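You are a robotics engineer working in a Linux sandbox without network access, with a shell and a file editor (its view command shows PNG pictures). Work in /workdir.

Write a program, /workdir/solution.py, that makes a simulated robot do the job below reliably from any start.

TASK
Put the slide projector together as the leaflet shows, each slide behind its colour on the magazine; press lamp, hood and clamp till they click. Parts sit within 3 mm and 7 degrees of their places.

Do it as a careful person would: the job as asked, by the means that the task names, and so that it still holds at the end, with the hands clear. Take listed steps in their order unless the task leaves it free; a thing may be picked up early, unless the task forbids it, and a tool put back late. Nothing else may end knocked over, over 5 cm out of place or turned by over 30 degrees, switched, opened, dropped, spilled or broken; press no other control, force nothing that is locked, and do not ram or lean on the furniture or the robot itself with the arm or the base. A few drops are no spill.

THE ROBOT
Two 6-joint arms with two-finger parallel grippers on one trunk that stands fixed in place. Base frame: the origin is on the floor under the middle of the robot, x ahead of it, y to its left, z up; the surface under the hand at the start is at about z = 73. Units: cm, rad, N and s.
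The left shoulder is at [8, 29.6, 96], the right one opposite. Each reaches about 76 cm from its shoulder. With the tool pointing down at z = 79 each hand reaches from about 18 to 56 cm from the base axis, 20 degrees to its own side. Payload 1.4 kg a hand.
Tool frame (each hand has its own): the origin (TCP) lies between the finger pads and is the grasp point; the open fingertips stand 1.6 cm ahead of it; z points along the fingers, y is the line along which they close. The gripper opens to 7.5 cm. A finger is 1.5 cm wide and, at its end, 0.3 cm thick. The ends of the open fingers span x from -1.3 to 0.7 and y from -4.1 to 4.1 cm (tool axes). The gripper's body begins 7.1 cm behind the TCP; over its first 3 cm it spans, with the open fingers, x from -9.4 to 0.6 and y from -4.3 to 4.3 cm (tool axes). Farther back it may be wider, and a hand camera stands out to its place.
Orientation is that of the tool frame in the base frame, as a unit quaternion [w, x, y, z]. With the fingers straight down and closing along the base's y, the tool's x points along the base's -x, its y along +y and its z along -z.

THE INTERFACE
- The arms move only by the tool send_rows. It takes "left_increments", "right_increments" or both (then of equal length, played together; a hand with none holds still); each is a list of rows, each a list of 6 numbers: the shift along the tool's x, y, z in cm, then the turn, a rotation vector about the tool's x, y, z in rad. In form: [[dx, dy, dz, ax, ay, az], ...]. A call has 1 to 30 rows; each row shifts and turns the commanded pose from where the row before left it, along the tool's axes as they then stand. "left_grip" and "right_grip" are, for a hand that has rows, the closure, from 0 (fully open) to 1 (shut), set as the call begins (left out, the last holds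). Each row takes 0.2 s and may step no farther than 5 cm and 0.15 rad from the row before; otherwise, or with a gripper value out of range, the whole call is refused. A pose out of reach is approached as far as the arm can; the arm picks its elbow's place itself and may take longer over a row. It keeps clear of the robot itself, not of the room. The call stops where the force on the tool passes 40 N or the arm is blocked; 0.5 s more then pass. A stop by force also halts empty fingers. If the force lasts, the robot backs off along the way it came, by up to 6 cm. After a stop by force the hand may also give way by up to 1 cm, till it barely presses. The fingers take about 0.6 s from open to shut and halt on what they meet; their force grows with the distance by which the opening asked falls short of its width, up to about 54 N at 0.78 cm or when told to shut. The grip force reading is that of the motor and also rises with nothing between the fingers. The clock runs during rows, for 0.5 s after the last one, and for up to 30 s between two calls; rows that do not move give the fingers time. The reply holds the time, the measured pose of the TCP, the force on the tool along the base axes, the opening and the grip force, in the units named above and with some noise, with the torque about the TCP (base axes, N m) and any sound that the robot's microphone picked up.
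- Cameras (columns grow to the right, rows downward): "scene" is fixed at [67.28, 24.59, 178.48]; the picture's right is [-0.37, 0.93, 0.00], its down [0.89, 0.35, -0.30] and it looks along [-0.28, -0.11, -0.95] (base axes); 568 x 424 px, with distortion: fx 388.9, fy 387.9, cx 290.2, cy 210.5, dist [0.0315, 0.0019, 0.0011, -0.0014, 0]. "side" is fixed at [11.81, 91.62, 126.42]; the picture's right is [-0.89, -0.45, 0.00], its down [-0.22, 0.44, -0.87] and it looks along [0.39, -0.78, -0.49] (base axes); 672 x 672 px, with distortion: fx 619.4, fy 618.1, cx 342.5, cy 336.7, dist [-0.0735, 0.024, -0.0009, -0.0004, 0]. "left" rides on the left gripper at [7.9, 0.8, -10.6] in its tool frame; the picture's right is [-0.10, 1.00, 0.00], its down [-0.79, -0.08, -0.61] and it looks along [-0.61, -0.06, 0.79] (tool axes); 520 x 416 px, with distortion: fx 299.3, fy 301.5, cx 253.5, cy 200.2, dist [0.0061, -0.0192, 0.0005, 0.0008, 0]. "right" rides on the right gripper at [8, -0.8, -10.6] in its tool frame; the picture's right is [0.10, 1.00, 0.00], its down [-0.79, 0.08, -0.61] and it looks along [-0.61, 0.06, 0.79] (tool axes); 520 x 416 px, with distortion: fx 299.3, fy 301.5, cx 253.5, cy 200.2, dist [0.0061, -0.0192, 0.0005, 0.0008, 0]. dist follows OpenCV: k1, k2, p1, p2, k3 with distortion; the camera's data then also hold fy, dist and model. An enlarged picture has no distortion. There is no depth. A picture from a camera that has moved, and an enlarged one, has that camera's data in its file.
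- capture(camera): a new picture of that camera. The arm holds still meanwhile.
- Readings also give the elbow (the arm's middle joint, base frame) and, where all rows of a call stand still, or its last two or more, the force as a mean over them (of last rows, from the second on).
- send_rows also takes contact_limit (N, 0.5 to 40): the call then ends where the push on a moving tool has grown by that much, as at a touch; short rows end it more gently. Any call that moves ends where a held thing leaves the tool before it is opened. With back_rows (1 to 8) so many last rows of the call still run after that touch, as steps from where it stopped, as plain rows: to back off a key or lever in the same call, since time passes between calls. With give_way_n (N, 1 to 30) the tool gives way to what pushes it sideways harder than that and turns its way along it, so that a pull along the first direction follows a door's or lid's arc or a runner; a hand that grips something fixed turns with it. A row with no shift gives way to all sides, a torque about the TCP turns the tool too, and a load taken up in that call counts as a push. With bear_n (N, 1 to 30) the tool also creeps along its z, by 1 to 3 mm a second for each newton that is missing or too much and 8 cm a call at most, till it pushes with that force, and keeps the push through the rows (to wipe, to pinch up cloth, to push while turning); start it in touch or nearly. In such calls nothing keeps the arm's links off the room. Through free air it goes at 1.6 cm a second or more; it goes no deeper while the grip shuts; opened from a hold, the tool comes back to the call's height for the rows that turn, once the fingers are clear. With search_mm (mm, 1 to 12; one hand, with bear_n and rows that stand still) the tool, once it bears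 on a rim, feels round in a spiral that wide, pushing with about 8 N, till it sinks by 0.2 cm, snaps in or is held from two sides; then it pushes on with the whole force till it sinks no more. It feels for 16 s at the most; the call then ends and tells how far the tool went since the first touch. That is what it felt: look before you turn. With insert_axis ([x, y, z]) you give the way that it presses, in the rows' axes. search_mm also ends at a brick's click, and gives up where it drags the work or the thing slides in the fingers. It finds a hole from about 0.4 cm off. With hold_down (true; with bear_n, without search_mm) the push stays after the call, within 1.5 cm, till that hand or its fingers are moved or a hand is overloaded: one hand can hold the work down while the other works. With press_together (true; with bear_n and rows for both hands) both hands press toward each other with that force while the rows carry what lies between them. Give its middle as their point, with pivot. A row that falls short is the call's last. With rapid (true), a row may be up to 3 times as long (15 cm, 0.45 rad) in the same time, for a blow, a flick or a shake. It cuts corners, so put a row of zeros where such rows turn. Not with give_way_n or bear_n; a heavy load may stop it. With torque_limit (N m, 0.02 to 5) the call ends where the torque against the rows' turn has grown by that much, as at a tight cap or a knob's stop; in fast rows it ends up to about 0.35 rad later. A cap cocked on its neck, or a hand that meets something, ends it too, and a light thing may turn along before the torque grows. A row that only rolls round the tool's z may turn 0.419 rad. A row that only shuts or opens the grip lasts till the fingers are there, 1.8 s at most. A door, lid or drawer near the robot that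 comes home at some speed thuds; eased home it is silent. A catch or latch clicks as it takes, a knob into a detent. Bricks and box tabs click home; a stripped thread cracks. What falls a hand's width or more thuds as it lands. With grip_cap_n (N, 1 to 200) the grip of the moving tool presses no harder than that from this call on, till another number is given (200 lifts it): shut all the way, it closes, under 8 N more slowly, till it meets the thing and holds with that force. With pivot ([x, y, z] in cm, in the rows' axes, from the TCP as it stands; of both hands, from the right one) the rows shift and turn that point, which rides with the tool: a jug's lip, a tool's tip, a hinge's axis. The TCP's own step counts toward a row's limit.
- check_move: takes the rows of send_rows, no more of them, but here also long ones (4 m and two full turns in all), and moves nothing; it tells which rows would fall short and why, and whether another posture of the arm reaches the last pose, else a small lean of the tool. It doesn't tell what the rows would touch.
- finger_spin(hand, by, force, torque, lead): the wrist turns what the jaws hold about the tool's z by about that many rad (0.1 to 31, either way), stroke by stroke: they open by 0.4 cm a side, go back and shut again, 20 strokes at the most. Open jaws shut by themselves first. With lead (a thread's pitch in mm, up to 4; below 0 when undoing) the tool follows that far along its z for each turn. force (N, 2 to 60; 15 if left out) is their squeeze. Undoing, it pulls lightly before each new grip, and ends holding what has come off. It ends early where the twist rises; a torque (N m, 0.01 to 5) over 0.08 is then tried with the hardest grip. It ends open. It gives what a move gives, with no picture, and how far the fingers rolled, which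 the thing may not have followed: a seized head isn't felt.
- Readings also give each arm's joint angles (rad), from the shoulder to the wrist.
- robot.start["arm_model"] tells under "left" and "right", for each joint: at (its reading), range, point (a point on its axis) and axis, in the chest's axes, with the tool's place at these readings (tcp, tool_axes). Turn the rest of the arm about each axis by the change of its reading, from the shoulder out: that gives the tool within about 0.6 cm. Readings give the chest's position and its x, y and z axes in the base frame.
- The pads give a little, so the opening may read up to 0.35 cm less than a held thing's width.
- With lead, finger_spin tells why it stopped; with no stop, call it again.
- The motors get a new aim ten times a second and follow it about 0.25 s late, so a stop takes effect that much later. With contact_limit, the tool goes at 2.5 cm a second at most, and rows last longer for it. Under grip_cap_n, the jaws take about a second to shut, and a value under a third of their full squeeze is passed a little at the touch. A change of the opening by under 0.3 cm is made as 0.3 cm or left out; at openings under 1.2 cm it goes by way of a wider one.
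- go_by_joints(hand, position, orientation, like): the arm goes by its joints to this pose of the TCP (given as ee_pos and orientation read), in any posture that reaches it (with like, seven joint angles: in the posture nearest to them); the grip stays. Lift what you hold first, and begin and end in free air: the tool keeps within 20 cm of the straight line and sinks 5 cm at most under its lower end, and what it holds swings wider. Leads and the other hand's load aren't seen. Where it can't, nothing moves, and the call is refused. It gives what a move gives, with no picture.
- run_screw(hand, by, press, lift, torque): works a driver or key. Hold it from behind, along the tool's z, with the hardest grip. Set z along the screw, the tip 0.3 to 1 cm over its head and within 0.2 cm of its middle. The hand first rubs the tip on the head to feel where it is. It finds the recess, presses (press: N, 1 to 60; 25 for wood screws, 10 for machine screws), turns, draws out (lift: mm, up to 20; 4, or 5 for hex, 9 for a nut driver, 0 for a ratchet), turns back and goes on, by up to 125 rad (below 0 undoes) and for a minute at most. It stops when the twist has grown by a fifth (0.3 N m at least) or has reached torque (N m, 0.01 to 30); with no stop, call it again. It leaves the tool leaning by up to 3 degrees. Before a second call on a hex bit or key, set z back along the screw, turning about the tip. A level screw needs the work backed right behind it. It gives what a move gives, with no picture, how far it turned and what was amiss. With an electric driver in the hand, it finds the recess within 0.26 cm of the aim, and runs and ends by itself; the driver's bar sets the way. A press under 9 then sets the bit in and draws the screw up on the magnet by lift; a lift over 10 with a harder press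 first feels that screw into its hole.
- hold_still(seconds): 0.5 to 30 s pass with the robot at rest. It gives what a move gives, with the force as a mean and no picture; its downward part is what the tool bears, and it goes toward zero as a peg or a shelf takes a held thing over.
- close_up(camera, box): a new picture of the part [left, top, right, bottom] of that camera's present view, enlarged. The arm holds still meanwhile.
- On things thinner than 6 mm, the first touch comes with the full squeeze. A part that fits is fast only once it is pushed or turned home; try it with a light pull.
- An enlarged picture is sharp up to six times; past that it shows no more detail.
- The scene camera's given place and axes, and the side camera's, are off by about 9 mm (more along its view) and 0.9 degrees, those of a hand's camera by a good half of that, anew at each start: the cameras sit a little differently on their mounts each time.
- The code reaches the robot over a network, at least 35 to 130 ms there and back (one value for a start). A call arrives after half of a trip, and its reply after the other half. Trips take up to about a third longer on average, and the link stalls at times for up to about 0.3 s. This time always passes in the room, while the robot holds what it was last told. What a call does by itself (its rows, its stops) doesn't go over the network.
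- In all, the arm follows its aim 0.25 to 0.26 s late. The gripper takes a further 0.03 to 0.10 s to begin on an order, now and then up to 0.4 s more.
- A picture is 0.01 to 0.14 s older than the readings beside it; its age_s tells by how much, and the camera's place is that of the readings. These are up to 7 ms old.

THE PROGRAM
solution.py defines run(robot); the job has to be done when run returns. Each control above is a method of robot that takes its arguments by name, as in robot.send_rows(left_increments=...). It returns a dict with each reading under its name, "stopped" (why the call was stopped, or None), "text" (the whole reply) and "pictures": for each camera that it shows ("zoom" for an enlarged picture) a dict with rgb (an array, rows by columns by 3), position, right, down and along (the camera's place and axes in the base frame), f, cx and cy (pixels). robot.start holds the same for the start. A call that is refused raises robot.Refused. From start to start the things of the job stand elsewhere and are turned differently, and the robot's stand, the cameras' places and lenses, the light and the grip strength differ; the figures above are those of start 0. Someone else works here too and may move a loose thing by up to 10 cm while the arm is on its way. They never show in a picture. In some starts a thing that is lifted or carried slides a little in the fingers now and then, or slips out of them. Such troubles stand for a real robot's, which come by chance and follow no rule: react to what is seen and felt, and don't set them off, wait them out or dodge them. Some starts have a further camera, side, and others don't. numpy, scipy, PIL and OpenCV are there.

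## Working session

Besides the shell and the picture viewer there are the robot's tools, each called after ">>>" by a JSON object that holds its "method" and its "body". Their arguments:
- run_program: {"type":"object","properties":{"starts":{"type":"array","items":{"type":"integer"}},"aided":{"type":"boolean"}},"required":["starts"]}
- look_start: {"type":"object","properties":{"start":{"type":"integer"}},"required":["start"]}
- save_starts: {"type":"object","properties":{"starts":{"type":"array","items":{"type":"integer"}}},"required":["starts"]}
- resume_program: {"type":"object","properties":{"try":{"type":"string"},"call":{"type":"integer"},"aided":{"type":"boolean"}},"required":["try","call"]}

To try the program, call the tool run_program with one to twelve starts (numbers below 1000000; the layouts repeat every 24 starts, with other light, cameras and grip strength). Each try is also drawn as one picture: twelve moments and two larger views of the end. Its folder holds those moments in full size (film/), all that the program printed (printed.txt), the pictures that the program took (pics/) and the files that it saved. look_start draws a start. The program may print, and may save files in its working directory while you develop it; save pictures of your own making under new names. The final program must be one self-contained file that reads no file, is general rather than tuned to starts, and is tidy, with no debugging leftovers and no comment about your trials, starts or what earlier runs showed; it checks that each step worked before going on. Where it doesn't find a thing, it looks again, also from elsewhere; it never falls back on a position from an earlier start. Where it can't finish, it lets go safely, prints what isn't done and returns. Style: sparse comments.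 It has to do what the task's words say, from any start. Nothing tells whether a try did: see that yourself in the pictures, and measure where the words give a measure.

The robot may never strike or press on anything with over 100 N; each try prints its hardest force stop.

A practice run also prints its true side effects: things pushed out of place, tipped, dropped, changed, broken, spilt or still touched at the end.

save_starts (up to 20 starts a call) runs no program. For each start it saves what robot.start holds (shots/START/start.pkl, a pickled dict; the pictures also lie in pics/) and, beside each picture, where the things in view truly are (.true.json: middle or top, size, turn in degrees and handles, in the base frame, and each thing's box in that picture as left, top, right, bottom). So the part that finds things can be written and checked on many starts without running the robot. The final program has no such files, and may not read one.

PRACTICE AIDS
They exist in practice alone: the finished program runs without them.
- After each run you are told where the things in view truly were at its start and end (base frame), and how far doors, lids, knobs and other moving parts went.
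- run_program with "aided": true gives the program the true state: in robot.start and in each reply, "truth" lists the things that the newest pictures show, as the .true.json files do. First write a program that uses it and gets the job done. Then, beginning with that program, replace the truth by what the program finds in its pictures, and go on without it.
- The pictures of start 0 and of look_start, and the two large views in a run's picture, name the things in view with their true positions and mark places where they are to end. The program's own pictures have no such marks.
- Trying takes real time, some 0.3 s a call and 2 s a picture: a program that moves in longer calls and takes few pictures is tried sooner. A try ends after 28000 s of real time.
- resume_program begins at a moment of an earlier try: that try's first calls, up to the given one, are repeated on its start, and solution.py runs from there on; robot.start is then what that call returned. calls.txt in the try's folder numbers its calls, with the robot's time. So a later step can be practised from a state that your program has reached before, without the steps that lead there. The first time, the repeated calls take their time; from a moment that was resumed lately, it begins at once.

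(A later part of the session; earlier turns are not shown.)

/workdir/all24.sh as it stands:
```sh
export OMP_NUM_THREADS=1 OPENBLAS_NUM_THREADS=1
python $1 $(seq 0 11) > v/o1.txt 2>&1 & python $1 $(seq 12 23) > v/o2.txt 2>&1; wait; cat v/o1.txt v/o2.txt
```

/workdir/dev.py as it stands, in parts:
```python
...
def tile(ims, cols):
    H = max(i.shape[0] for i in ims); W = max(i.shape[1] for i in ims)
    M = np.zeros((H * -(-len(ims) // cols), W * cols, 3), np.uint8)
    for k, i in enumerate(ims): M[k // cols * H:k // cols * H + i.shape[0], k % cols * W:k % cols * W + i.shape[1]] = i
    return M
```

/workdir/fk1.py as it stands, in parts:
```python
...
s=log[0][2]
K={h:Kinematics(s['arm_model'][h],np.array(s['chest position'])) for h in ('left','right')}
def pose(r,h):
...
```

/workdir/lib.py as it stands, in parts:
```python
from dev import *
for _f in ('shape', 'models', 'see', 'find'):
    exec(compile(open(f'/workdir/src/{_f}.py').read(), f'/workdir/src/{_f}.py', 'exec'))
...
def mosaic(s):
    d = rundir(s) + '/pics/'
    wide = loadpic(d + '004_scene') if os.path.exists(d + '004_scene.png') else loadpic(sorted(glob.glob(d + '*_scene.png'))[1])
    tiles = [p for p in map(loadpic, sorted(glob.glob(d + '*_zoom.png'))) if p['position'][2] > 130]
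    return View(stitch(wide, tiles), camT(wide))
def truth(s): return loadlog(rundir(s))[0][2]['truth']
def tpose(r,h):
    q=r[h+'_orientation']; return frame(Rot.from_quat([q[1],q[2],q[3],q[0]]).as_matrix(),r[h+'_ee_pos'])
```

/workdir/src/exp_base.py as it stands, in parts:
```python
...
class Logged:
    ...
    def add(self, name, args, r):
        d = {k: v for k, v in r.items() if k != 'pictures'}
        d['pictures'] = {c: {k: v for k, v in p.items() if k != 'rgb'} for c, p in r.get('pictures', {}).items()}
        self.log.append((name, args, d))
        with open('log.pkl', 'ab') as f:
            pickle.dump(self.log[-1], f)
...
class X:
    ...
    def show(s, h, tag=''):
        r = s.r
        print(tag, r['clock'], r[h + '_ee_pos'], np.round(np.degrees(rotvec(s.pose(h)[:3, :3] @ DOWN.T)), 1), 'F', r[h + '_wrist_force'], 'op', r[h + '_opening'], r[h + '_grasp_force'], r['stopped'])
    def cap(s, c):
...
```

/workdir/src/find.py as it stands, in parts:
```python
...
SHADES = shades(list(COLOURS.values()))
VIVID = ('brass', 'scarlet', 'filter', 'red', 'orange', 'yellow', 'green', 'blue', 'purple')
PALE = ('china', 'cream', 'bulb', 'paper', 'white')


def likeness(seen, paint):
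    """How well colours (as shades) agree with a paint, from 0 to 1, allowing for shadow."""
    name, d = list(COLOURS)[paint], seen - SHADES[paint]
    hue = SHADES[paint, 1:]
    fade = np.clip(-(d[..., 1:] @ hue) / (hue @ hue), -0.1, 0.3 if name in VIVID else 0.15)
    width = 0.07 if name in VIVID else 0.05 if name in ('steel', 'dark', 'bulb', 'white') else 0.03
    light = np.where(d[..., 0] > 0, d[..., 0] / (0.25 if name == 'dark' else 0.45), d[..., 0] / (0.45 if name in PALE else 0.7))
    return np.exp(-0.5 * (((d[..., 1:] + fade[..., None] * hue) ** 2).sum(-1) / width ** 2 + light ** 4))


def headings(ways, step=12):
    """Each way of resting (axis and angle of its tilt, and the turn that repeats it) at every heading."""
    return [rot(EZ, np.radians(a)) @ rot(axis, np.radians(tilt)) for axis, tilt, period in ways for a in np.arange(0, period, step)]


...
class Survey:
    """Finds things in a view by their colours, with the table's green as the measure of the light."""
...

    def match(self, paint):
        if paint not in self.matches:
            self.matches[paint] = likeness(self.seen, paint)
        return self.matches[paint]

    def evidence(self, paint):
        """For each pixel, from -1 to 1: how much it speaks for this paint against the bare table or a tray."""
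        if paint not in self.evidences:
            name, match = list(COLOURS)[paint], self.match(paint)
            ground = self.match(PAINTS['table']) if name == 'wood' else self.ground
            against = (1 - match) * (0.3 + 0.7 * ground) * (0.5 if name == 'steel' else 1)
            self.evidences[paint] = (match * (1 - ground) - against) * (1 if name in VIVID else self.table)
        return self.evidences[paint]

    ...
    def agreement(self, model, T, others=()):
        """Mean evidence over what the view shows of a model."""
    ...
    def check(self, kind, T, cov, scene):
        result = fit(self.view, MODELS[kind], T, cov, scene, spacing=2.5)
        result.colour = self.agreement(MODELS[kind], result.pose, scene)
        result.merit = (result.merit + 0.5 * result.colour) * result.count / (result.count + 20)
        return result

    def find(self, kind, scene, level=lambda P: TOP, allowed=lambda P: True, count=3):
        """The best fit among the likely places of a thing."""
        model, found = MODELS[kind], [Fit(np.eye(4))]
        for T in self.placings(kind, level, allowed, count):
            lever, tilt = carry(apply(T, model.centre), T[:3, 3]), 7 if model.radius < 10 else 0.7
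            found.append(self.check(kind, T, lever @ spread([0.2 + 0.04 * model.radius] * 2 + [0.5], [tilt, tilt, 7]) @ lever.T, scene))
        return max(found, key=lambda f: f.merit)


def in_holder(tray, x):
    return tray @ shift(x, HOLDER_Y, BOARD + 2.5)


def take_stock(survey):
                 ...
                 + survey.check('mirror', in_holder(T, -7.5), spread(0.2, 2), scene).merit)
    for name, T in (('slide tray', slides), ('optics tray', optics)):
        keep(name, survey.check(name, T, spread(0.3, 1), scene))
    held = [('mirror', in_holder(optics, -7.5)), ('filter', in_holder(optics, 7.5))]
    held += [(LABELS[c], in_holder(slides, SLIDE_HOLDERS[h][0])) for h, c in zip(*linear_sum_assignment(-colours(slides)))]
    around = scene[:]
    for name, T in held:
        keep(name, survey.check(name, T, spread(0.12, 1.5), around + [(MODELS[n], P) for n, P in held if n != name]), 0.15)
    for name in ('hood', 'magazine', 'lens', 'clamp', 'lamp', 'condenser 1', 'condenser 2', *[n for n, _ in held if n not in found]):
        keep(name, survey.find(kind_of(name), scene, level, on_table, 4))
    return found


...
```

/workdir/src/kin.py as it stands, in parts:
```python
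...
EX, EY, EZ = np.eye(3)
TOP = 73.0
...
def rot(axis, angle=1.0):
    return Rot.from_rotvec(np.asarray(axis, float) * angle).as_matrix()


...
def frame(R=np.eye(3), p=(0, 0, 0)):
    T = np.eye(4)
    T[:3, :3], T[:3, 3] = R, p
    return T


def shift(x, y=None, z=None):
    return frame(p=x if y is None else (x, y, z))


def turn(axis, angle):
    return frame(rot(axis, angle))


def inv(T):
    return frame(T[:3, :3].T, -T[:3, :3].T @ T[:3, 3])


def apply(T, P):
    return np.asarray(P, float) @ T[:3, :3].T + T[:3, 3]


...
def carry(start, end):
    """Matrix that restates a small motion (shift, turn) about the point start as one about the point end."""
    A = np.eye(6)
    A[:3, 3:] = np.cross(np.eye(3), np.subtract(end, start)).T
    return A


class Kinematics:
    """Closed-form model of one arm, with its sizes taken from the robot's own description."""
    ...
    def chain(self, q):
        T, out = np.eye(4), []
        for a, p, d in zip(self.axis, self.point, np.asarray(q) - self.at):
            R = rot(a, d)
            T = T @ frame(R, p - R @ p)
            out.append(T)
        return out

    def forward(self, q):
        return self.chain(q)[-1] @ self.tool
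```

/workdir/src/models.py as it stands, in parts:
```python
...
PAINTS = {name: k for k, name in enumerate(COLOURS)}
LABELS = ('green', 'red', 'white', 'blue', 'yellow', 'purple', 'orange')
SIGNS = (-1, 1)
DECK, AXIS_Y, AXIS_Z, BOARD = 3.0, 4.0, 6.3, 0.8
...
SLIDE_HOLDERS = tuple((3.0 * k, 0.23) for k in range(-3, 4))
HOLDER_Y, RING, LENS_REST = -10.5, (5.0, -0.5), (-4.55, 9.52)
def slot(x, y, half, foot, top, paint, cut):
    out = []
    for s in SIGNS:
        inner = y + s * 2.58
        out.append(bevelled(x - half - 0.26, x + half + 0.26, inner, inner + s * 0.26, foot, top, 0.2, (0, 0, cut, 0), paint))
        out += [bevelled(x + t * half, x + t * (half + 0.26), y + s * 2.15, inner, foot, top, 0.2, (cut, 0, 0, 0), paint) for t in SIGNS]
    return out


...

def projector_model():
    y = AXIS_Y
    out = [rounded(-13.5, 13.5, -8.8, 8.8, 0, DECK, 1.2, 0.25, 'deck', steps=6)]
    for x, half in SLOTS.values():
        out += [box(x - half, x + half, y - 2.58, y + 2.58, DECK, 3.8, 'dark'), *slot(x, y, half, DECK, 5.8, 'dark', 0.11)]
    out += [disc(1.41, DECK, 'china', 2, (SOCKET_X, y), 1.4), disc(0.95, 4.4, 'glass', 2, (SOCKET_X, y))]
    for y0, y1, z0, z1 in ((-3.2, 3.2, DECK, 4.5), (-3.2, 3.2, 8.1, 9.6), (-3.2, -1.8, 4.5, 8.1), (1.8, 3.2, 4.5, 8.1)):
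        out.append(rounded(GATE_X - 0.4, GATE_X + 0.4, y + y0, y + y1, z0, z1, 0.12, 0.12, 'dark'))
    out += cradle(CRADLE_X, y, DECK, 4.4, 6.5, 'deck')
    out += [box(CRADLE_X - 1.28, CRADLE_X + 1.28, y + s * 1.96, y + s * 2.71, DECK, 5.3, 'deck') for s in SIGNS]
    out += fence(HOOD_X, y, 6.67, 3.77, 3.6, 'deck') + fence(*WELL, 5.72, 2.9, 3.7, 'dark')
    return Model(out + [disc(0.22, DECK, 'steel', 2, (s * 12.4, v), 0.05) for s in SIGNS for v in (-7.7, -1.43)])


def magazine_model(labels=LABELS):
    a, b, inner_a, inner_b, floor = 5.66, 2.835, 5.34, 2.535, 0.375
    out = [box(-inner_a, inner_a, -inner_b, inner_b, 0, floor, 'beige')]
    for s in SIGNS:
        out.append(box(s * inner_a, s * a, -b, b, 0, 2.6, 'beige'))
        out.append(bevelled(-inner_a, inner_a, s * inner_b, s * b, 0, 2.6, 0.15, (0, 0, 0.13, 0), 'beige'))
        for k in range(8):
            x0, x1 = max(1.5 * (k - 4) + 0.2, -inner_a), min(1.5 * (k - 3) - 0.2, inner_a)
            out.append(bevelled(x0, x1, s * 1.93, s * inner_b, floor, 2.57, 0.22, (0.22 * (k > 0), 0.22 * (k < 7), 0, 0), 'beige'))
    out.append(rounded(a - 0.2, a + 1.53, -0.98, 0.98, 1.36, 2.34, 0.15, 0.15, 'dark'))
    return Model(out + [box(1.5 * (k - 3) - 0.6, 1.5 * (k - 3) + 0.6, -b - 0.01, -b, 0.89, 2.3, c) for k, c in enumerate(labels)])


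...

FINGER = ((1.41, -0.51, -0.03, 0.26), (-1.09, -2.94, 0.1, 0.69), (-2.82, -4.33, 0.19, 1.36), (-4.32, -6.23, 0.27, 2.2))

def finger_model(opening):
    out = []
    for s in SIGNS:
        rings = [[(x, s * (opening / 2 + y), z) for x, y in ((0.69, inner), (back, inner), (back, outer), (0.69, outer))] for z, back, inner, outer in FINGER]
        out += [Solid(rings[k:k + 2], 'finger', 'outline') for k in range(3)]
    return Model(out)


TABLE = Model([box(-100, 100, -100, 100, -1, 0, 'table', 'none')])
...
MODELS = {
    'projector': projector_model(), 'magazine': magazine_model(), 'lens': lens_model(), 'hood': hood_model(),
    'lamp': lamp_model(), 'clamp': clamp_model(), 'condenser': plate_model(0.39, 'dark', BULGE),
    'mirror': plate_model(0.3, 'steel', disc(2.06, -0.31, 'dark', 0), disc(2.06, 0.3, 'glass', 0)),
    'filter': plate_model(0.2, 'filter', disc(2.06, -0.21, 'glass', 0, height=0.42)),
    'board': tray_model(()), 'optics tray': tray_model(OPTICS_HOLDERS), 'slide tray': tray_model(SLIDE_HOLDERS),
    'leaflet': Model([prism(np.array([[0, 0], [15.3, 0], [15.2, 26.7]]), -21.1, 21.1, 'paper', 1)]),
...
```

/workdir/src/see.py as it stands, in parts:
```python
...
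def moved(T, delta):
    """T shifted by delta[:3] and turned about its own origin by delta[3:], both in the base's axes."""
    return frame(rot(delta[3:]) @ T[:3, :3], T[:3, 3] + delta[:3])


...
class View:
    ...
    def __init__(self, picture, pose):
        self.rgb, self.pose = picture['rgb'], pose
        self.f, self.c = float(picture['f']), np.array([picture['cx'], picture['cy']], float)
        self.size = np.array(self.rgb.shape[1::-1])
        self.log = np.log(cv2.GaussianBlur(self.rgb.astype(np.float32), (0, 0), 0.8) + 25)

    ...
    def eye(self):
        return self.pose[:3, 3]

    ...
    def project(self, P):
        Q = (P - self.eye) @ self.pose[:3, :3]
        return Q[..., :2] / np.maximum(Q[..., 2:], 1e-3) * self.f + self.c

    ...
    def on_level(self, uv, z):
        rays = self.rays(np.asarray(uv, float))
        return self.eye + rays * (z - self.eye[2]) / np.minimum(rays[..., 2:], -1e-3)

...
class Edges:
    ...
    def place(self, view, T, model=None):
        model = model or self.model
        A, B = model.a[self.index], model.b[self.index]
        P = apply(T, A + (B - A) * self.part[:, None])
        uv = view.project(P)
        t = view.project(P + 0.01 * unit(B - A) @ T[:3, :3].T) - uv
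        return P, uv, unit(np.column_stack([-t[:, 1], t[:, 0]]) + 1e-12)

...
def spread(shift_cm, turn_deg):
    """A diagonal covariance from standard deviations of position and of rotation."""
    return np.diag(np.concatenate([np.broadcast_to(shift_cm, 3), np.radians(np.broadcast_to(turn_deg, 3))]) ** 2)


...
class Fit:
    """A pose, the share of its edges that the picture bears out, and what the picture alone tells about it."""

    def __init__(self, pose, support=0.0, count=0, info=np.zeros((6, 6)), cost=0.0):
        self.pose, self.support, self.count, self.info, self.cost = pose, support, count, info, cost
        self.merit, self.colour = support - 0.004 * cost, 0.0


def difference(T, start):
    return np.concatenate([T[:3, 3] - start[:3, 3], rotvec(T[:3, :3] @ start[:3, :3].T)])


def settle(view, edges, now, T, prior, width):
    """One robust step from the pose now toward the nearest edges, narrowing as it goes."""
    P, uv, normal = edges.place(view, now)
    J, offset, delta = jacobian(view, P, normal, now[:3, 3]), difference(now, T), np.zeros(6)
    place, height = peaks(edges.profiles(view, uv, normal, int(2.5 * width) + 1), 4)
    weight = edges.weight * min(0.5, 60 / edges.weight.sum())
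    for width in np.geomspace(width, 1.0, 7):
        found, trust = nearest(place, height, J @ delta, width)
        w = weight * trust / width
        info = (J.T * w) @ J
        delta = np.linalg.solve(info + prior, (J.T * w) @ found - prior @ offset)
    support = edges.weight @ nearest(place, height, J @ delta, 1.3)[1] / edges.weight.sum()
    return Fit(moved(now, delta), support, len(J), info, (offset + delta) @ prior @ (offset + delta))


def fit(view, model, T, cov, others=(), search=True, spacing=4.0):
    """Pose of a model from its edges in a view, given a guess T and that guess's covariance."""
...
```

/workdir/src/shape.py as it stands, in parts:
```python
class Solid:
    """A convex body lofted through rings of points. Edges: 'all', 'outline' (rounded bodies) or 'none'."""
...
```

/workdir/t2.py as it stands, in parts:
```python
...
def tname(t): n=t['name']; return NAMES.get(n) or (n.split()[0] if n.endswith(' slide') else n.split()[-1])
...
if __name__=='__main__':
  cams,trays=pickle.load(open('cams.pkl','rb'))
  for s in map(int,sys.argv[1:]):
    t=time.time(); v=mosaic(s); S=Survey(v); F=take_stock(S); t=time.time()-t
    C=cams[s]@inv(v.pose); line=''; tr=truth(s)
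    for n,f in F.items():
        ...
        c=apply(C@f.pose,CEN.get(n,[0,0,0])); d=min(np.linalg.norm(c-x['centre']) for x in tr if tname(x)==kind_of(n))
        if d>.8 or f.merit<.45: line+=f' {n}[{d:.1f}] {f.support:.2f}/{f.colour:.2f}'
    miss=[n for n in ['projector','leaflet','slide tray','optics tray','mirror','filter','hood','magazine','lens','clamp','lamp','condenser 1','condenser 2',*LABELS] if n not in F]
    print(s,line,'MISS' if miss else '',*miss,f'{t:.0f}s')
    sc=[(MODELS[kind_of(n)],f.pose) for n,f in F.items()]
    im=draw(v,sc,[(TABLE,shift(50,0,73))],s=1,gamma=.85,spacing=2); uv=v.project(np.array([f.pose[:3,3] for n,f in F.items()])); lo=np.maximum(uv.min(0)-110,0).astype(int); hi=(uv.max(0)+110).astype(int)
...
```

View /workdir/v/a.png

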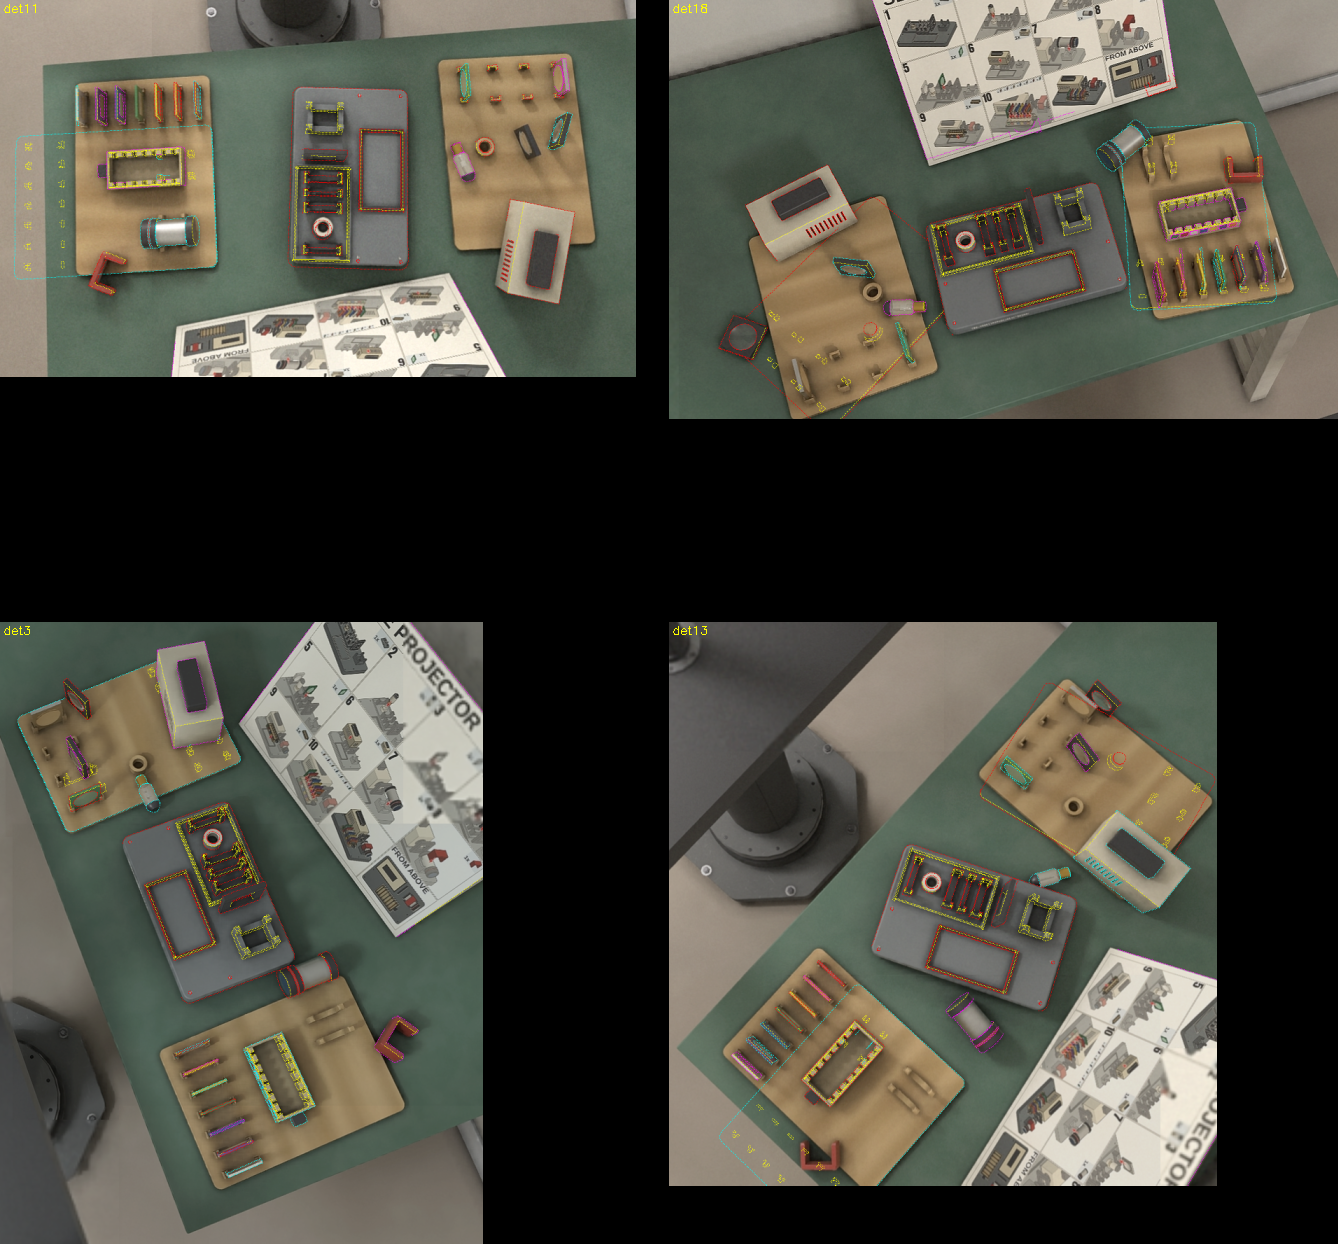

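```bash
cd /workdir && export OMP_NUM_THREADS=1 OPENBLAS_NUM_THREADS=1 && python - <<'E'
s=open('src/find.py').read()
s=s[:s.index("\n\ndef in_holder")]
s=s.replace("""0.3 if name in VIVID else 0.15)
    width = 0.07 if name in VIVID else 0.05 if name in ('steel', 'dark', 'bulb', 'white') else 0.03""","""0.3 if name in VIVID else 0.2)
    width = 0.07 if name in VIVID else 0.05 if name in ('wood', 'steel', 'dark', 'bulb', 'white') else 0.03""")
s=s.replace("""            ground = self.match(PAINTS['table']) if name == 'wood' else self.ground
""","""            ground = self.match(PAINTS['table']) if name in ('wood', 'beige') else self.ground
            ground = np.maximum(ground, self.match(PAINTS['wood']) - match) if name == 'beige' else ground
""")
s=s.replace("""            lever, tilt = carry(apply(T, model.centre), T[:3, 3]), 7 if model.radius < 10 else 0.7
            found.append(self.check(kind, T, lever @ spread([0.2 + 0.04 * model.radius] * 2 + [0.5], [tilt, tilt, 7]) @ lever.T, scene))
""","""            lever, (height, tilt) = carry(apply(T, model.centre), T[:3, 3]), (0.4, 7) if model.radius < 10 else (1.0, 0.7)
            found.append(self.check(kind, T, lever @ spread([0.2 + 0.04 * model.radius] * 2 + [height], [tilt, tilt, 7]) @ lever.T, scene))
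""")
open('src/find.py','w').write(s)
s=open('src/models.py').read()
s=s.replace("(-4.32, -6.23, 0.27, 2.2))","(-4.32, -6.23, 0.27, 2.2), (-6.3, -9.4, 0.37, 2.4))")
s=s.replace("""    out = []
    for s in SIGNS:
        rings = [[(x, s""","""    out = [box(-9.4, 0.75, -opening / 2 - 2.4, opening / 2 + 2.4, -9, -6.2, 'finger', 'none')]
    for s in SIGNS:
        rings = [[(x, s""").replace("[Solid(rings[k:k + 2], 'finger', 'outline') for k in range(3)]","[Solid(rings[k:k + 2], 'finger', 'outline' if k < 3 else 'none') for k in range(4)]")
open('src/models.py','w').write(s)
s=open('src/see.py').read()
s=s.replace("""    def __init__(self, pose, support=0.0, count=0, info=np.zeros((6, 6)), cost=0.0):
        self.pose, self.support, self.count, self.info, self.cost = pose, support, count, info, cost
""","""    def __init__(self, pose, support=0.0, count=0, info=np.zeros((6, 6)), pull=np.zeros(6), cost=0.0):
        self.pose, self.support, self.count, self.info, self.pull, self.cost = pose, support, count, info, pull, cost
""")
s=s.replace("""    return Fit(moved(now, delta), support, len(J), info, (offset + delta) @ prior @ (offset + delta))
""","""    pull = prior @ (offset + delta)
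    return Fit(moved(now, delta), support, len(J), info, pull, pull @ (offset + delta))
""")
s=s.replace("        self.rgb, self.pose = picture['rgb'], pose\n","        self.rgb, self.pose = picture['rgb'], pose\n")
open('src/see.py','w').write(s)
E
cat > src/world.py <<'E'


class Filter:
    """One Kalman filter for the errors of the arms and cameras and for the poses of all that stands free."""

    def __init__(self):
        self.cov, self.blocks = np.zeros((0, 0)), {}

    def reset(self, owner, cov):
        if owner not in self.blocks:
            self.blocks[owner] = slice(len(self.cov), len(self.cov) + len(cov))
            self.cov = np.pad(self.cov, (0, len(cov)))
        k = self.blocks[owner]
        self.cov[k], self.cov[:, k] = 0, 0
        self.cov[k, k] = cov

    def loosen(self, owner, cov, keep=1.0):
        k = self.blocks[owner]
        self.cov[k] *= np.reshape(keep, (-1, 1))
        self.cov[:, k] *= keep
        self.cov[k, k] += cov

    def rows(self, terms):
        H = np.zeros((6, len(self.cov)))
        for owner, J in terms:
            H[:, self.blocks[owner]] += J
        return H

    def doubt(self, terms):
        H = self.rows(terms)
        return H @ self.cov @ H.T

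    def tie(self, owner, terms, cov):
        """Lets an owner's error be the given sum of other errors, plus some of its own."""
        self.reset(owner, cov)
        H, k = self.rows(terms), self.blocks[owner]
        across = H @ self.cov
        self.cov[k] += across
        self.cov[:, k] += across.T
        self.cov[k, k] += across @ H.T

    def update(self, terms, info, vector, noise):
        H = self.rows(terms)
        gain = self.cov @ H.T @ np.linalg.inv(np.eye(6) + info @ (H @ self.cov @ H.T + noise))
        self.cov -= gain @ info @ H @ self.cov
        self.cov = (self.cov + self.cov.T) / 2
        step = gain @ vector
        for owner, k in self.blocks.items():
            owner.nudge(step[k])


def both(T):
    return np.kron(np.eye(2), T[:3, :3])


class Place:
    """An estimated pose, free or riding on a parent."""

    def __init__(self, local, parent=None):
        self.local, self.parent = local, parent

    @property
    def pose(self):
        return self.parent.pose @ self.local if self.parent else self.local

    def nudge(self, delta):
        self.local = moved(self.local, delta)

    def terms(self, point):
        """How each estimated error moves a point that rides on this place."""
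        own = carry(self.pose[:3, 3], point)
        return [(self, own @ both(self.parent.pose)), *self.parent.terms(point)] if self.parent else [(self, own)]


class Thing(Place):
    def __init__(self, name, pose):
        super().__init__(pose)
        self.name, self.kind = name, name.rstrip(' 12')
        self.model = MODELS[self.kind]

    @property
    def centre(self):
        return apply(self.pose, self.model.centre)


def pose_of(picture):
    return frame(Rot.from_matrix(np.stack([picture[k] for k in ('right', 'down', 'along')], 1)).as_matrix(), picture['position'])


class Arm:
    """Where a hand truly is, from its readings and the estimated errors of its joints and its mounting."""

    DOUBT = np.concatenate([np.full(6, 0.04), np.full(3, 0.5), np.full(3, 0.014), np.full(6, 0.005), np.full(6, 0.003)]) ** 2
    MASSES = np.array([0, 0.7, 0.7, 0.4, 0.4, 0.7]) * 0.098

    def __init__(self, side, start):
        self.side, self.kin = side, Kinematics(start['arm_model'][side], np.array(start['chest position']))
        self.error = np.zeros(len(self.DOUBT))
        self.take(start)
        picture = start['pictures'][side]
        self.lens = {k: picture[k] for k in ('f', 'cx', 'cy')} | {'size': np.array(picture['rgb'].shape[1::-1])}
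        self.mount = inv(self.read) @ pose_of(picture)
        self.camera = Place(self.mount, self)

    def take(self, reply):
        w, x, y, z = reply[self.side + '_orientation']
        self.set(frame(Rot.from_quat([x, y, z, w]).as_matrix(), reply[self.side + '_ee_pos']))
        self.opening, self.squeeze = reply[self.side + '_opening'], reply[self.side + '_grasp_force']
        self.force = np.array(reply[self.side + '_wrist_force'])

    def set(self, read):
        self.read, self.q = read, self.kin.solve(read)[0]
        self.nudge(0)

    def axes(self, q):
        """The joints' axes, points on them, and the torque of the arm's weight on each."""
        links = [np.eye(4), *self.kin.chain(q)]
        axes = np.array([T[:3, :3] @ a for T, a in zip(links, self.kin.axis)])
        points = np.array([apply(T, p) for T, p in zip(links, self.kin.point)])
        weights = np.array([apply(T, p) for T, p in zip(links[1:], self.kin.point[[1, 2, 3, 4, 5, 5]])])
        torque = [np.cross(weights[j:] - points[j], -EZ).T @ self.MASSES[j:] @ axes[j] for j in range(6)]
        return axes, points, np.array(torque)

    def offsets(self, q):
        return self.error[:6] + self.error[12:18] * self.axes(q)[2] + self.error[18:]

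    def nudge(self, delta):
        self.error = self.error + delta
        self.stand = moved(shift(self.kin.base), self.error[6:12]) @ shift(-self.kin.base)
        self.pose = self.stand @ self.kin.forward(self.q + self.offsets(self.q)) @ inv(self.kin.forward(self.q)) @ self.read

    def terms(self, point):
        axes, points, torque = self.axes(self.q + self.error[:6])
        J = np.vstack([np.cross(axes, point - points).T, axes.T])
        return [(self, np.hstack([J, carry(self.kin.base, point), J * torque, J]))]

    def solve(self, T):
        """Joint readings for true poses, the reach left over and the distance from the joint stops."""
        q, spare, _ = self.kin.solve(inv(self.stand) @ T)
        q = q - self.error[:6]
        return q, spare, np.minimum(q - self.kin.range[:, 0], self.kin.range[:, 1] - q).min(-1)

    def true(self, q):
        return self.stand @ self.kin.forward(q + self.error[:6])

    def reading(self, T):
        q = self.solve(T)[0]
        return self.kin.forward(q + self.error[:6] - self.offsets(q))


FLAT = spread([0, 0, 0.03], [0.1, 0.1, 0])
BLUR = spread(0.02, 0.1)


class World:
    """What is known about the arms, the cameras and the things on the table."""

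    def __init__(self, start):
        self.filter, self.things = Filter(), {}
        self.arms = [Arm(side, start) for side in ('left', 'right')]
        for arm in self.arms:
            self.filter.reset(arm, np.diag(arm.DOUBT))
            self.filter.reset(arm.camera, spread(0.45, 0.4))
        self.overhead = Place(pose_of(start['pictures']['scene']))
        A = both(self.overhead.pose)
        self.filter.reset(self.overhead, A @ spread([0.4, 0.4, 1.3], 0.6) @ A.T)
        self.outline = np.zeros((0, 3))

    def __getitem__(self, name):
        return self.things[name]

    def scene(self, without=(), arm=None):
        out = [(TABLE, shift(50, 0, TOP))] + [(t.model, t.pose) for t in self.things.values() if t not in without]
        return out + ([(finger_model(arm.opening), arm.pose)] if arm else [])

    def level(self, P):
        trays = [t for t in self.things.values() if 'tray' in t.name]
        return TOP + BOARD * any((np.abs(apply(inv(t.pose), P)[:2]) < [10.7, 15]).all() for t in trays)

    def seen_from(self, camera, place):
        point = place.pose[:3, 3]
        return place.terms(point) + [(owner, -J) for owner, J in camera.terms(point)]

    def absorb(self, view, camera, place, result, noise=BLUR):
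        """Takes a fit into the filter; it must have been made with the camera's present pose."""
        vector = result.info @ difference(result.pose, place.pose) + result.pull
        self.filter.update(self.seen_from(camera, place), result.info, vector, noise)
        view.pose = camera.pose

    def measure(self, view, camera, thing, extra=0, without=()):
        """Fits a thing near where it is believed to be."""
        cov = 2.5 * self.filter.doubt(self.seen_from(camera, thing)) + spread(0.08, 0.4) + extra
        return fit(view, thing.model, thing.pose, cov, self.scene([thing, *without], camera.parent))

    def put(self, name, pose, cov, parent=None):
        thing = self.things.setdefault(name, Thing(name, pose))
        thing.parent, thing.local = parent, inv(parent.pose) @ pose if parent else pose
        A = both(inv(parent.pose)) if parent else np.eye(6)
        self.filter.reset(thing, A @ cov @ A.T)
        return thing

    def hand_over(self, thing, parent, cov):
        """Lets a thing ride on another parent, or on none, from where it now is."""
        pose = thing.pose
        terms = thing.terms(pose[:3, 3]) + [(o, -J) for o, J in (parent.terms(pose[:3, 3]) if parent else [])]
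        A = both(inv(parent.pose)) if parent else np.eye(6)
        own = sum(J for o, J in terms if o is thing)
        cov = cov + self.filter.doubt([(thing, own)])
        self.filter.tie(thing, [(o, A @ J) for o, J in terms if o is not thing], A @ cov @ A.T)
        thing.parent, thing.local = parent, inv(parent.pose) @ pose if parent else pose

    def adopt(self, view, camera, name, result):
        """Starts a thing anew from a fit; large things lie flat on the table."""
        T, model = result.pose, MODELS[name.rstrip(' 12')]
        if model.radius > 10:
            flat = frame(rot(EZ, np.arctan2(T[1, 0], T[0, 0])), T[:3, 3] + (T[:3, 3] - view.eye) * (TOP - T[2, 3]) / (T[2, 3] - view.eye[2]))
            thing = self.put(name, flat, FLAT + spread([5, 5, 0], [0, 0, 10]))
        else:
            lever = carry(apply(T, model.centre), T[:3, 3])
            thing = self.put(name, T, lever @ spread([3, 3, 0.35], [5, 5, 15]) @ lever.T)
        self.absorb(view, camera, thing, result, BLUR if model.radius > 10 and name != 'leaflet' else 9 * BLUR + spread(0.3, 1) * (name == 'leaflet'))
        return thing

    def take_stock(self, survey):
        """Finds all that stands on the table; what the picture doesn't bear out is left out."""
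        view, near = survey.view, lambda P: 15 < P[0] < 105 and abs(P[1]) < 80

        def keep(name, result, least=0.3):
            if result.merit > least:
                thing = self.adopt(view, self.overhead, name, result)
                if 'tray' not in name:
                    survey.take(thing.model, thing.pose)

        self.things.clear()
        keep('projector', survey.find('projector', self.scene(), allowed=near, count=2))
        first = survey.find('board', self.scene(), allowed=near).pose
        second = survey.find('board', self.scene(), allowed=lambda P: near(P) and np.linalg.norm(P - first[:3, 3]) > 25).pose
        ways = [[T, T @ turn(EZ, np.pi)] for T in (first, second)]
        holder = lambda T, x: T @ shift(x, HOLDER_Y, BOARD + 2.5)
        colours = lambda T: np.array([[survey.agreement(MODELS[c], holder(T, x)) for c in LABELS] for x, _ in SLIDE_HOLDERS])
        k, slides = max(((k, T) for k in (0, 1) for T in ways[k]), key=lambda way: colours(way[1]).max(1).sum())
        optics = max(ways[1 - k], key=lambda T: sum(survey.check(name, holder(T, x), spread(0.2, 2), self.scene()).merit
                                                    for name, x in (('mirror', -7.5), ('filter', 7.5))))
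        boards = {'slide tray': inv(view.pose) @ slides, 'optics tray': inv(view.pose) @ optics}
        for name, T in boards.items():
            keep(name, survey.check(name, view.pose @ T, spread([0.3, 0.3, 0.7], 1), self.scene()))
        held = []
        if 'optics tray' in self.things:
            held += [(name, holder(self['optics tray'].pose, x)) for name, x in (('mirror', -7.5), ('filter', 7.5))]
        if 'slide tray' in self.things:
            T = self['slide tray'].pose
            held += [(LABELS[c], holder(T, SLIDE_HOLDERS[h][0])) for h, c in zip(*linear_sum_assignment(-colours(T)))]
        around = self.scene()
        for name, T in held:
            result = survey.check(name, T, spread(0.08, 1), around + [(MODELS[n], P) for n, P in held if n != name])
            if result.merit > 0.15:
                tray = self['slide tray' if name in LABELS else 'optics tray']
                survey.take(self.put(name, T, spread([0.06, 0.06, 0.03], [1.5, 1.5, 1]), tray).model, T)
        keep('leaflet', survey.find('leaflet', self.scene(), allowed=near, count=2))
        for name in ('hood', 'magazine', 'lens', 'clamp', 'lamp', 'condenser 1', 'condenser 2', 'mirror', 'filter', *LABELS):
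            if name not in self.things:
                keep(name, survey.find(name.rstrip(' 12'), self.scene(), self.level, near, 4))
        self.outline = view.on_level(survey.outline, TOP)
E
sed -i "s/('shape', 'models', 'see', 'find')/('shape', 'models', 'see', 'find', 'world')/" lib.py && cat >> lib.py <<'E'
def startof(s): return pickle.load(open(f'/workdir/shots/{s}/start.pkl','rb'))
E
python - <<'E'
s=open('/workdir/t2.py').read()
s=s.replace("S=Survey(v); F=take_stock(S); t=time.time()-t","S=Survey(v); W=World(startof(s)); assert np.allclose(W.overhead.pose,v.pose,atol=.02); RES={}; oa=W.adopt; W.adopt=lambda v,c,n,r:(RES.update({n:r}),oa(v,c,n,r))[1]; W.take_stock(S); F=W.things; t=time.time()-t\n    for n,f in F.items(): r=RES.get(n,Fit(0,1)); f.merit,f.support,f.colour=r.merit,r.support,r.colour")
s=s.replace("C=cams[s]@inv(v.pose);","C=cams[s]@inv(v.pose); assert np.allclose(v.pose,W.overhead.pose);")
s=s.replace("d>.8 or f.merit<.45","d>.6 or f.merit<.45")
open('/workdir/t2.py','w').write(s)
E
bash all24.sh t2.py
```

```text
Traceback (most recent call last):
  File "/workdir/t2.py", line 19, in <module>
    c=apply(C@f.pose,CEN.get(n,[0,0,0])); d=min(np.linalg.norm(c-x['centre']) for x in tr if tname(x)==kind_of(n))
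                                            ~~~^^^^^^^^^^^^^^^^^^^^^^^^^^^^^^^^^^^^^^^^^^^^^^^^^^^^^^^^^^^^^^^^^^^
  File "/workdir/t2.py", line 19, in <genexpr>
    c=apply(C@f.pose,CEN.get(n,[0,0,0])); d=min(np.linalg.norm(c-x['centre']) for x in tr if tname(x)==kind_of(n))
                                                                                                       ^^^^^^^
NameError: name 'kind_of' is not defined
Traceback (most recent call last):
  File "/workdir/t2.py", line 19, in <module>
    c=apply(C@f.pose,CEN.get(n,[0,0,0])); d=min(np.linalg.norm(c-x['centre']) for x in tr if tname(x)==kind_of(n))
                                            ~~~^^^^^^^^^^^^^^^^^^^^^^^^^^^^^^^^^^^^^^^^^^^^^^^^^^^^^^^^^^^^^^^^^^^
  File "/workdir/t2.py", line 19, in <genexpr>
    c=apply(C@f.pose,CEN.get(n,[0,0,0])); d=min(np.linalg.norm(c-x['centre']) for x in tr if tname(x)==kind_of(n))
                                                                                                       ^^^^^^^
NameError: name 'kind_of' is not defined
```

```bash
cd /workdir && sed -i 's/tname(x)==kind_of(n)/tname(x)==f.kind/; s/MODELS\[kind_of(n)\]/f.model/' t2.py && bash all24.sh t2.py
```

```text
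0  leaf 1.08 lens[0.8] 0.68/0.41 clam 0.59  11s
1  leaf 0.91 clam 0.57 condenser 2[1.8] 0.31/0.59  11s
2  leaf 1.04 magazine[0.7] 0.67/0.64 clam 0.48  9s
3  leaf 0.95 clam 0.63 condenser 1[1.2] 0.68/0.33  10s
4  leaf 1.01 lens[0.9] 0.62/0.42 clam 0.35 MISS condenser 2 10s
5  leaf 0.79 clam 0.51  11s
6  purple[0.6] 1.00/0.00 white[0.6] 1.00/0.00 leaf 0.93 lens[0.8] 0.71/0.32 clam 0.58  12s
7  blue[0.6] 1.00/0.00 purple[0.7] 1.00/0.00 white[0.7] 1.00/0.00 leaf 0.83 lens[0.9] 0.73/0.28 clam 0.55  10s
8  leaf 0.96 clam 0.45  11s
9  green[0.6] 1.00/0.00 blue[0.7] 1.00/0.00 purple[0.7] 1.00/0.00 white[0.7] 1.00/0.00 leaf 0.81 lens[0.8] 0.73/0.31 clam 0.49  12s
10  clam 0.52 lamp[57.0] 0.21/0.45 condenser 1[0.8] 0.74/0.36 MISS leaflet 14s
11  leaf 0.97 clam 0.52 MISS condenser 1 condenser 2 10s
12  leaf 0.90 clam 0.63  9s
13  leaf 0.96 clam 0.51 condenser 1[0.8] 0.73/0.39  11s
14  projector[1.5] 0.42/0.62 BAD slid 0.51 BAD opti 0.44 mirror[24.7] 1.00/0.00 leaf 0.97 magazine[2.1] 0.59/0.58 lens[1.6] 0.62/0.50 clam 0.46 red[1.2] 0.50/0.25 white[76.5] 0.45/0.17 blue[1.5] 0.54/0.14 yellow[1.4] 0.47/0.06 purple[1.6] 0.49/0.12 orange[1.3] 0.43/0.27 MISS green 12s
15  leaf 1.05 clam 0.63 MISS condenser 2 10s
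16  leaf 0.98 clam 0.57  11s
17  leaf 1.03 clam 0.63 condenser 2[1.3] 0.63/0.22  10s
18  leaf 1.07 hood[0.7] 0.84/0.77 clam 0.44 condenser 2[1.5] 0.31/0.54  11s
19  leaf 0.97 lens[0.8] 0.71/0.29 clam 0.57 condenser 1[0.8] 0.62/0.45 MISS condenser 2 10s
20  leaf 0.95 magazine[0.7] 0.68/0.67 clam 0.55  11s
21  leaf 0.87 lens[0.8] 0.71/0.35 clam 0.50  11s
22  leaf 0.85 hood[1.0] 0.73/0.79 clam 0.66  13s
23  leaf 0.34 magazine[0.7] 0.65/0.72 clam 0.67 lamp[33.1] 0.22/0.41 condenser 1[1.0] 0.59/0.38  12s
```

```bash
cd /workdir && export OMP_NUM_THREADS=1 OPENBLAS_NUM_THREADS=1 && cat > t3.py <<'E'
from t2 import *
cams,trays=pickle.load(open('cams.pkl','rb')); ims=[]
for s,name,paints in [(4,'condenser',['dark']),(11,'condenser',['dark']),(15,'condenser',['dark']),(19,'condenser',['dark']),(10,'lamp',['brass','bulb','dark']),(23,'lamp',['brass','bulb','dark'])]:
    v=mosaic(s); S=Survey(v); v.pose=cams[s]
    c=np.mean([x['centre'] for x in truth(s) if tname(x)==name],0); u=v.project(c).astype(int); sl=np.s_[u[1]-80:u[1]+80,u[0]-80:u[0]+80]
    ims.append(cv2.resize(v.rgb[sl][:,:,::-1],None,fx=1.6,fy=1.6))
    e=np.stack([S.evidence(PAINTS[p])[sl] for p in (paints*3)[:3]],-1); ims.append(cv2.resize(np.uint8(127+127*e),None,fx=1.6,fy=1.6))
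v=mosaic(14); S=Survey(v)
big=np.hstack([cv2.resize(v.rgb[:,:,::-1],(768,400),interpolation=cv2.INTER_AREA),cv2.resize(np.uint8(127+127*S.evidence(PAINTS['wood']))[...,None].repeat(3,2),(768,400),interpolation=cv2.INTER_AREA)])
cv2.imwrite('v/a.png',np.vstack([tile(ims,6),big]))
E
python t3.py
```

```text
(no output)
```

View /workdir/v/a.png

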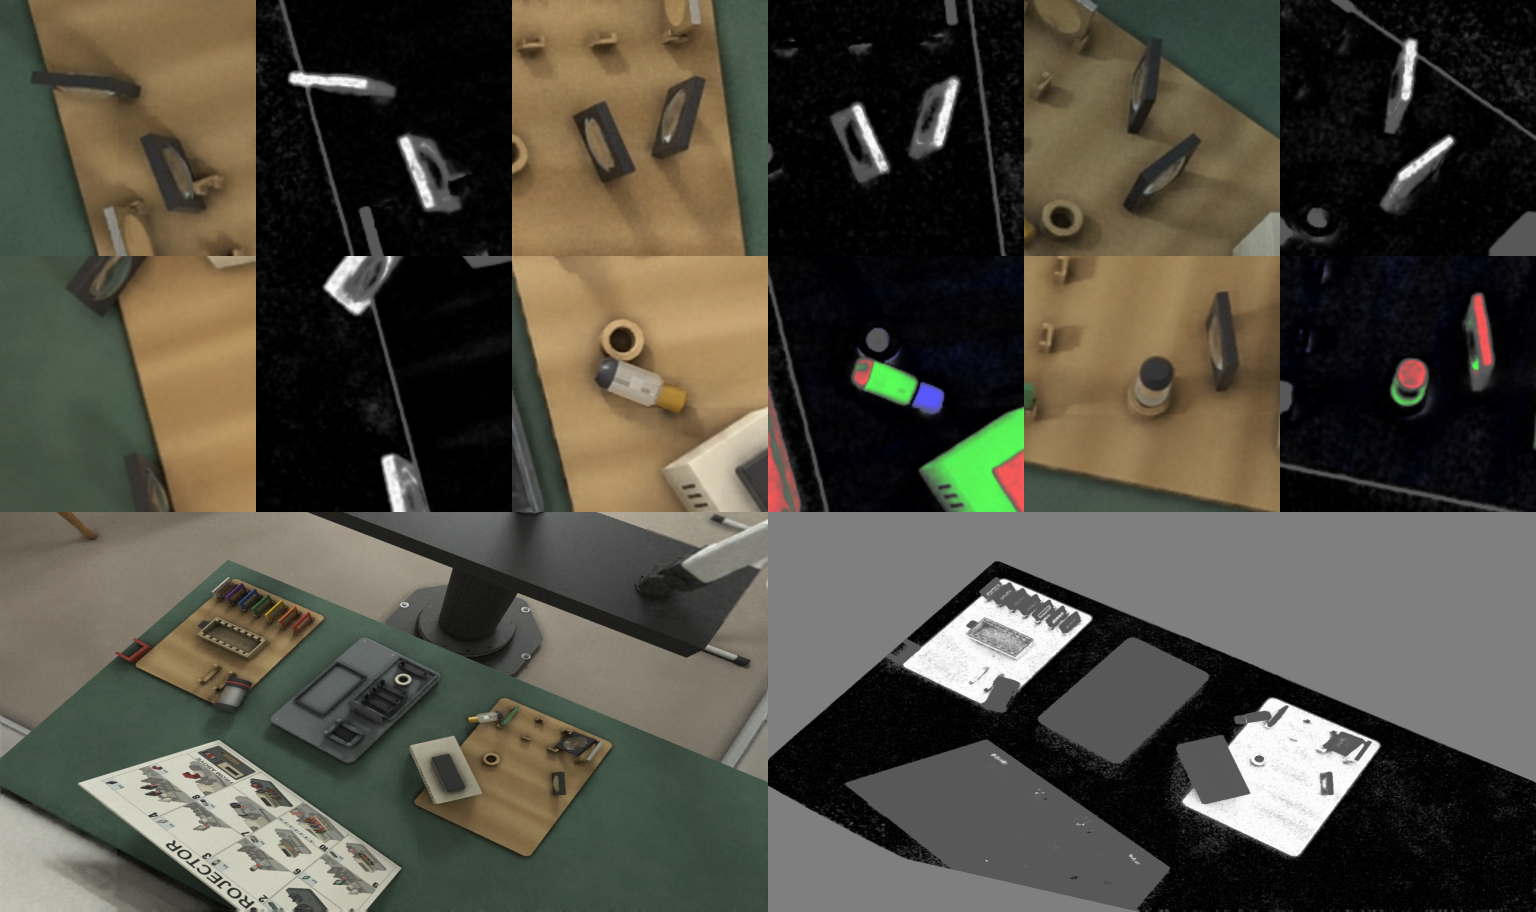

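```bash
cd /workdir && python - <<'E'
s=open('src/find.py').read()
a=s.index("def likeness"); b=s.index("def headings")
s=s[:a]+'''def likeness(seen, name):
    """How well colours (as shades) agree with a paint, from 0 to 1, allowing for shadow."""
    shade = SHADES[PAINTS[name]]
    d, hue = seen - shade, shade[1:]
    fade = np.clip(-(d[..., 1:] @ hue) / (hue @ hue), -0.1, 0.3 if name in VIVID else 0.2)
    off = d[..., 1:] + fade[..., None] * hue - ((0.06, -0.02) if name == 'dark' else 0)
    width = 0.07 if name in VIVID else HUE_WIDTHS.get(name, 0.03)
    light = np.where(d[..., 0] > 0, d[..., 0] / (0.25 if name == 'dark' else 0.45), d[..., 0] / (0.45 if name in PALE else 0.7))
    return np.exp(-0.5 * ((off ** 2).sum(-1) / width ** 2 + light ** 4))


'''+s[b:]
s=s.replace("PALE = ('china', 'cream', 'bulb', 'paper', 'white')\n","PALE = ('china', 'cream', 'bulb', 'paper', 'white')\nHUE_WIDTHS = {'dark': 0.1, 'wood': 0.05, 'steel': 0.05, 'bulb': 0.05, 'white': 0.05, 'paper': 0.05}\n")
a=s.index("    def match(self"); b=s.index("    def take(self")
s=s[:a]+'''    def match(self, name):
        if name not in self.matches:
            self.matches[name] = likeness(self.seen, name)
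        return self.matches[name]

    def evidence(self, paint):
        """For each pixel, from -1 to 1: how much it speaks for this paint against the bare table or a tray."""
        if paint not in self.evidences:
            name = list(COLOURS)[paint]
            match, ground, other = self.match(name), self.ground, 0.3
            if name in ('wood', 'beige', 'paper'):
                ground, other = np.maximum(self.match('table'), self.match('wood') - match), 0.3 * (name == 'beige')
            found = match * (1 - ground) - (1 - match) * (other + (1 - other) * ground) * (0.5 if name == 'steel' else 1)
            self.evidences[paint] = found if name in VIVID else np.where(self.table, found, np.float32(0 if name == 'paper' else -0.4))
        return self.evidences[paint]

'''+s[b:]
s=s.replace("self.match(PAINTS['table'])","self.match('table')").replace("self.match(PAINTS['wood'])","self.match('wood')")
open('src/find.py','w').write(s)
E
bash all24.sh t2.py
```

```text
0  leaf 1.20 lens[0.7] 0.68/0.49 clam 0.59  12s
1  leaf 0.98 clam 0.56 condenser 2[1.8] 0.31/0.54  13s
2  leaf 1.18 magazine[0.7] 0.67/0.64 clam 0.48  10s
3  leaf 1.07 clam 0.63  11s
4  leaf 1.09 clam 0.35  11s
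5  leaf 0.98 clam 0.52  11s
6  white[0.6] 1.00/0.00 leaf 1.01 lens[0.8] 0.71/0.44 clam 0.58  11s
7  blue[0.6] 1.00/0.00 purple[0.7] 1.00/0.00 white[0.7] 1.00/0.00 leaf 0.93 lens[0.9] 0.72/0.40 clam 0.55  12s
8  leaf 1.03 clam 0.45  11s
9  green[0.6] 1.00/0.00 blue[0.7] 1.00/0.00 purple[0.7] 1.00/0.00 white[0.7] 1.00/0.00 leaf 0.88 lens[0.8] 0.73/0.42 clam 0.49  12s
10  leaf 1.06 clam 0.52 condenser 1[0.8] 0.74/0.58  11s
11  leaf 1.16 clam 0.49  10s
12  leaf 1.11 clam 0.63  10s
13  leaf 1.12 clam 0.52 condenser 2[0.8] 0.73/0.58  13s
14  projector[1.6] 0.42/0.60 BAD slid 0.49 BAD opti 0.54 white[56.5] 1.00/0.00 yellow[56.2] 1.00/0.00 leaf 1.11 magazine[2.4] 0.61/0.60 lens[1.7] 0.62/0.54 clam 0.40 condenser 1[0.7] 0.61/0.58 mirror[0.7] 0.60/0.27 red[1.3] 0.51/0.24 blue[1.6] 0.54/0.14 purple[1.7] 0.49/0.11 orange[1.4] 0.42/0.26 MISS green 15s
15  leaf 1.20 clam 0.63  11s
16  leaf 1.16 clam 0.57  11s
17  leaf 1.11 clam 0.63  10s
18  leaf 1.15 hood[0.7] 0.84/0.77 clam 0.45 condenser 2[1.5] 0.30/0.45  11s
19  leaf 1.08 lens[0.8] 0.71/0.39 clam 0.56 condenser 1[0.8] 0.62/0.64 condenser 2[0.8] 0.45/-0.06  11s
20  leaf 1.14 magazine[0.7] 0.67/0.68 clam 0.55  12s
21  leaf 0.94 lens[0.8] 0.71/0.50 clam 0.50  11s
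22  leaf 0.97 hood[1.0] 0.73/0.76 clam 0.66  13s
23  leaf 1.11 magazine[0.7] 0.67/0.72 clam 0.68 condenser 1[0.9] 0.59/0.59  10s
```

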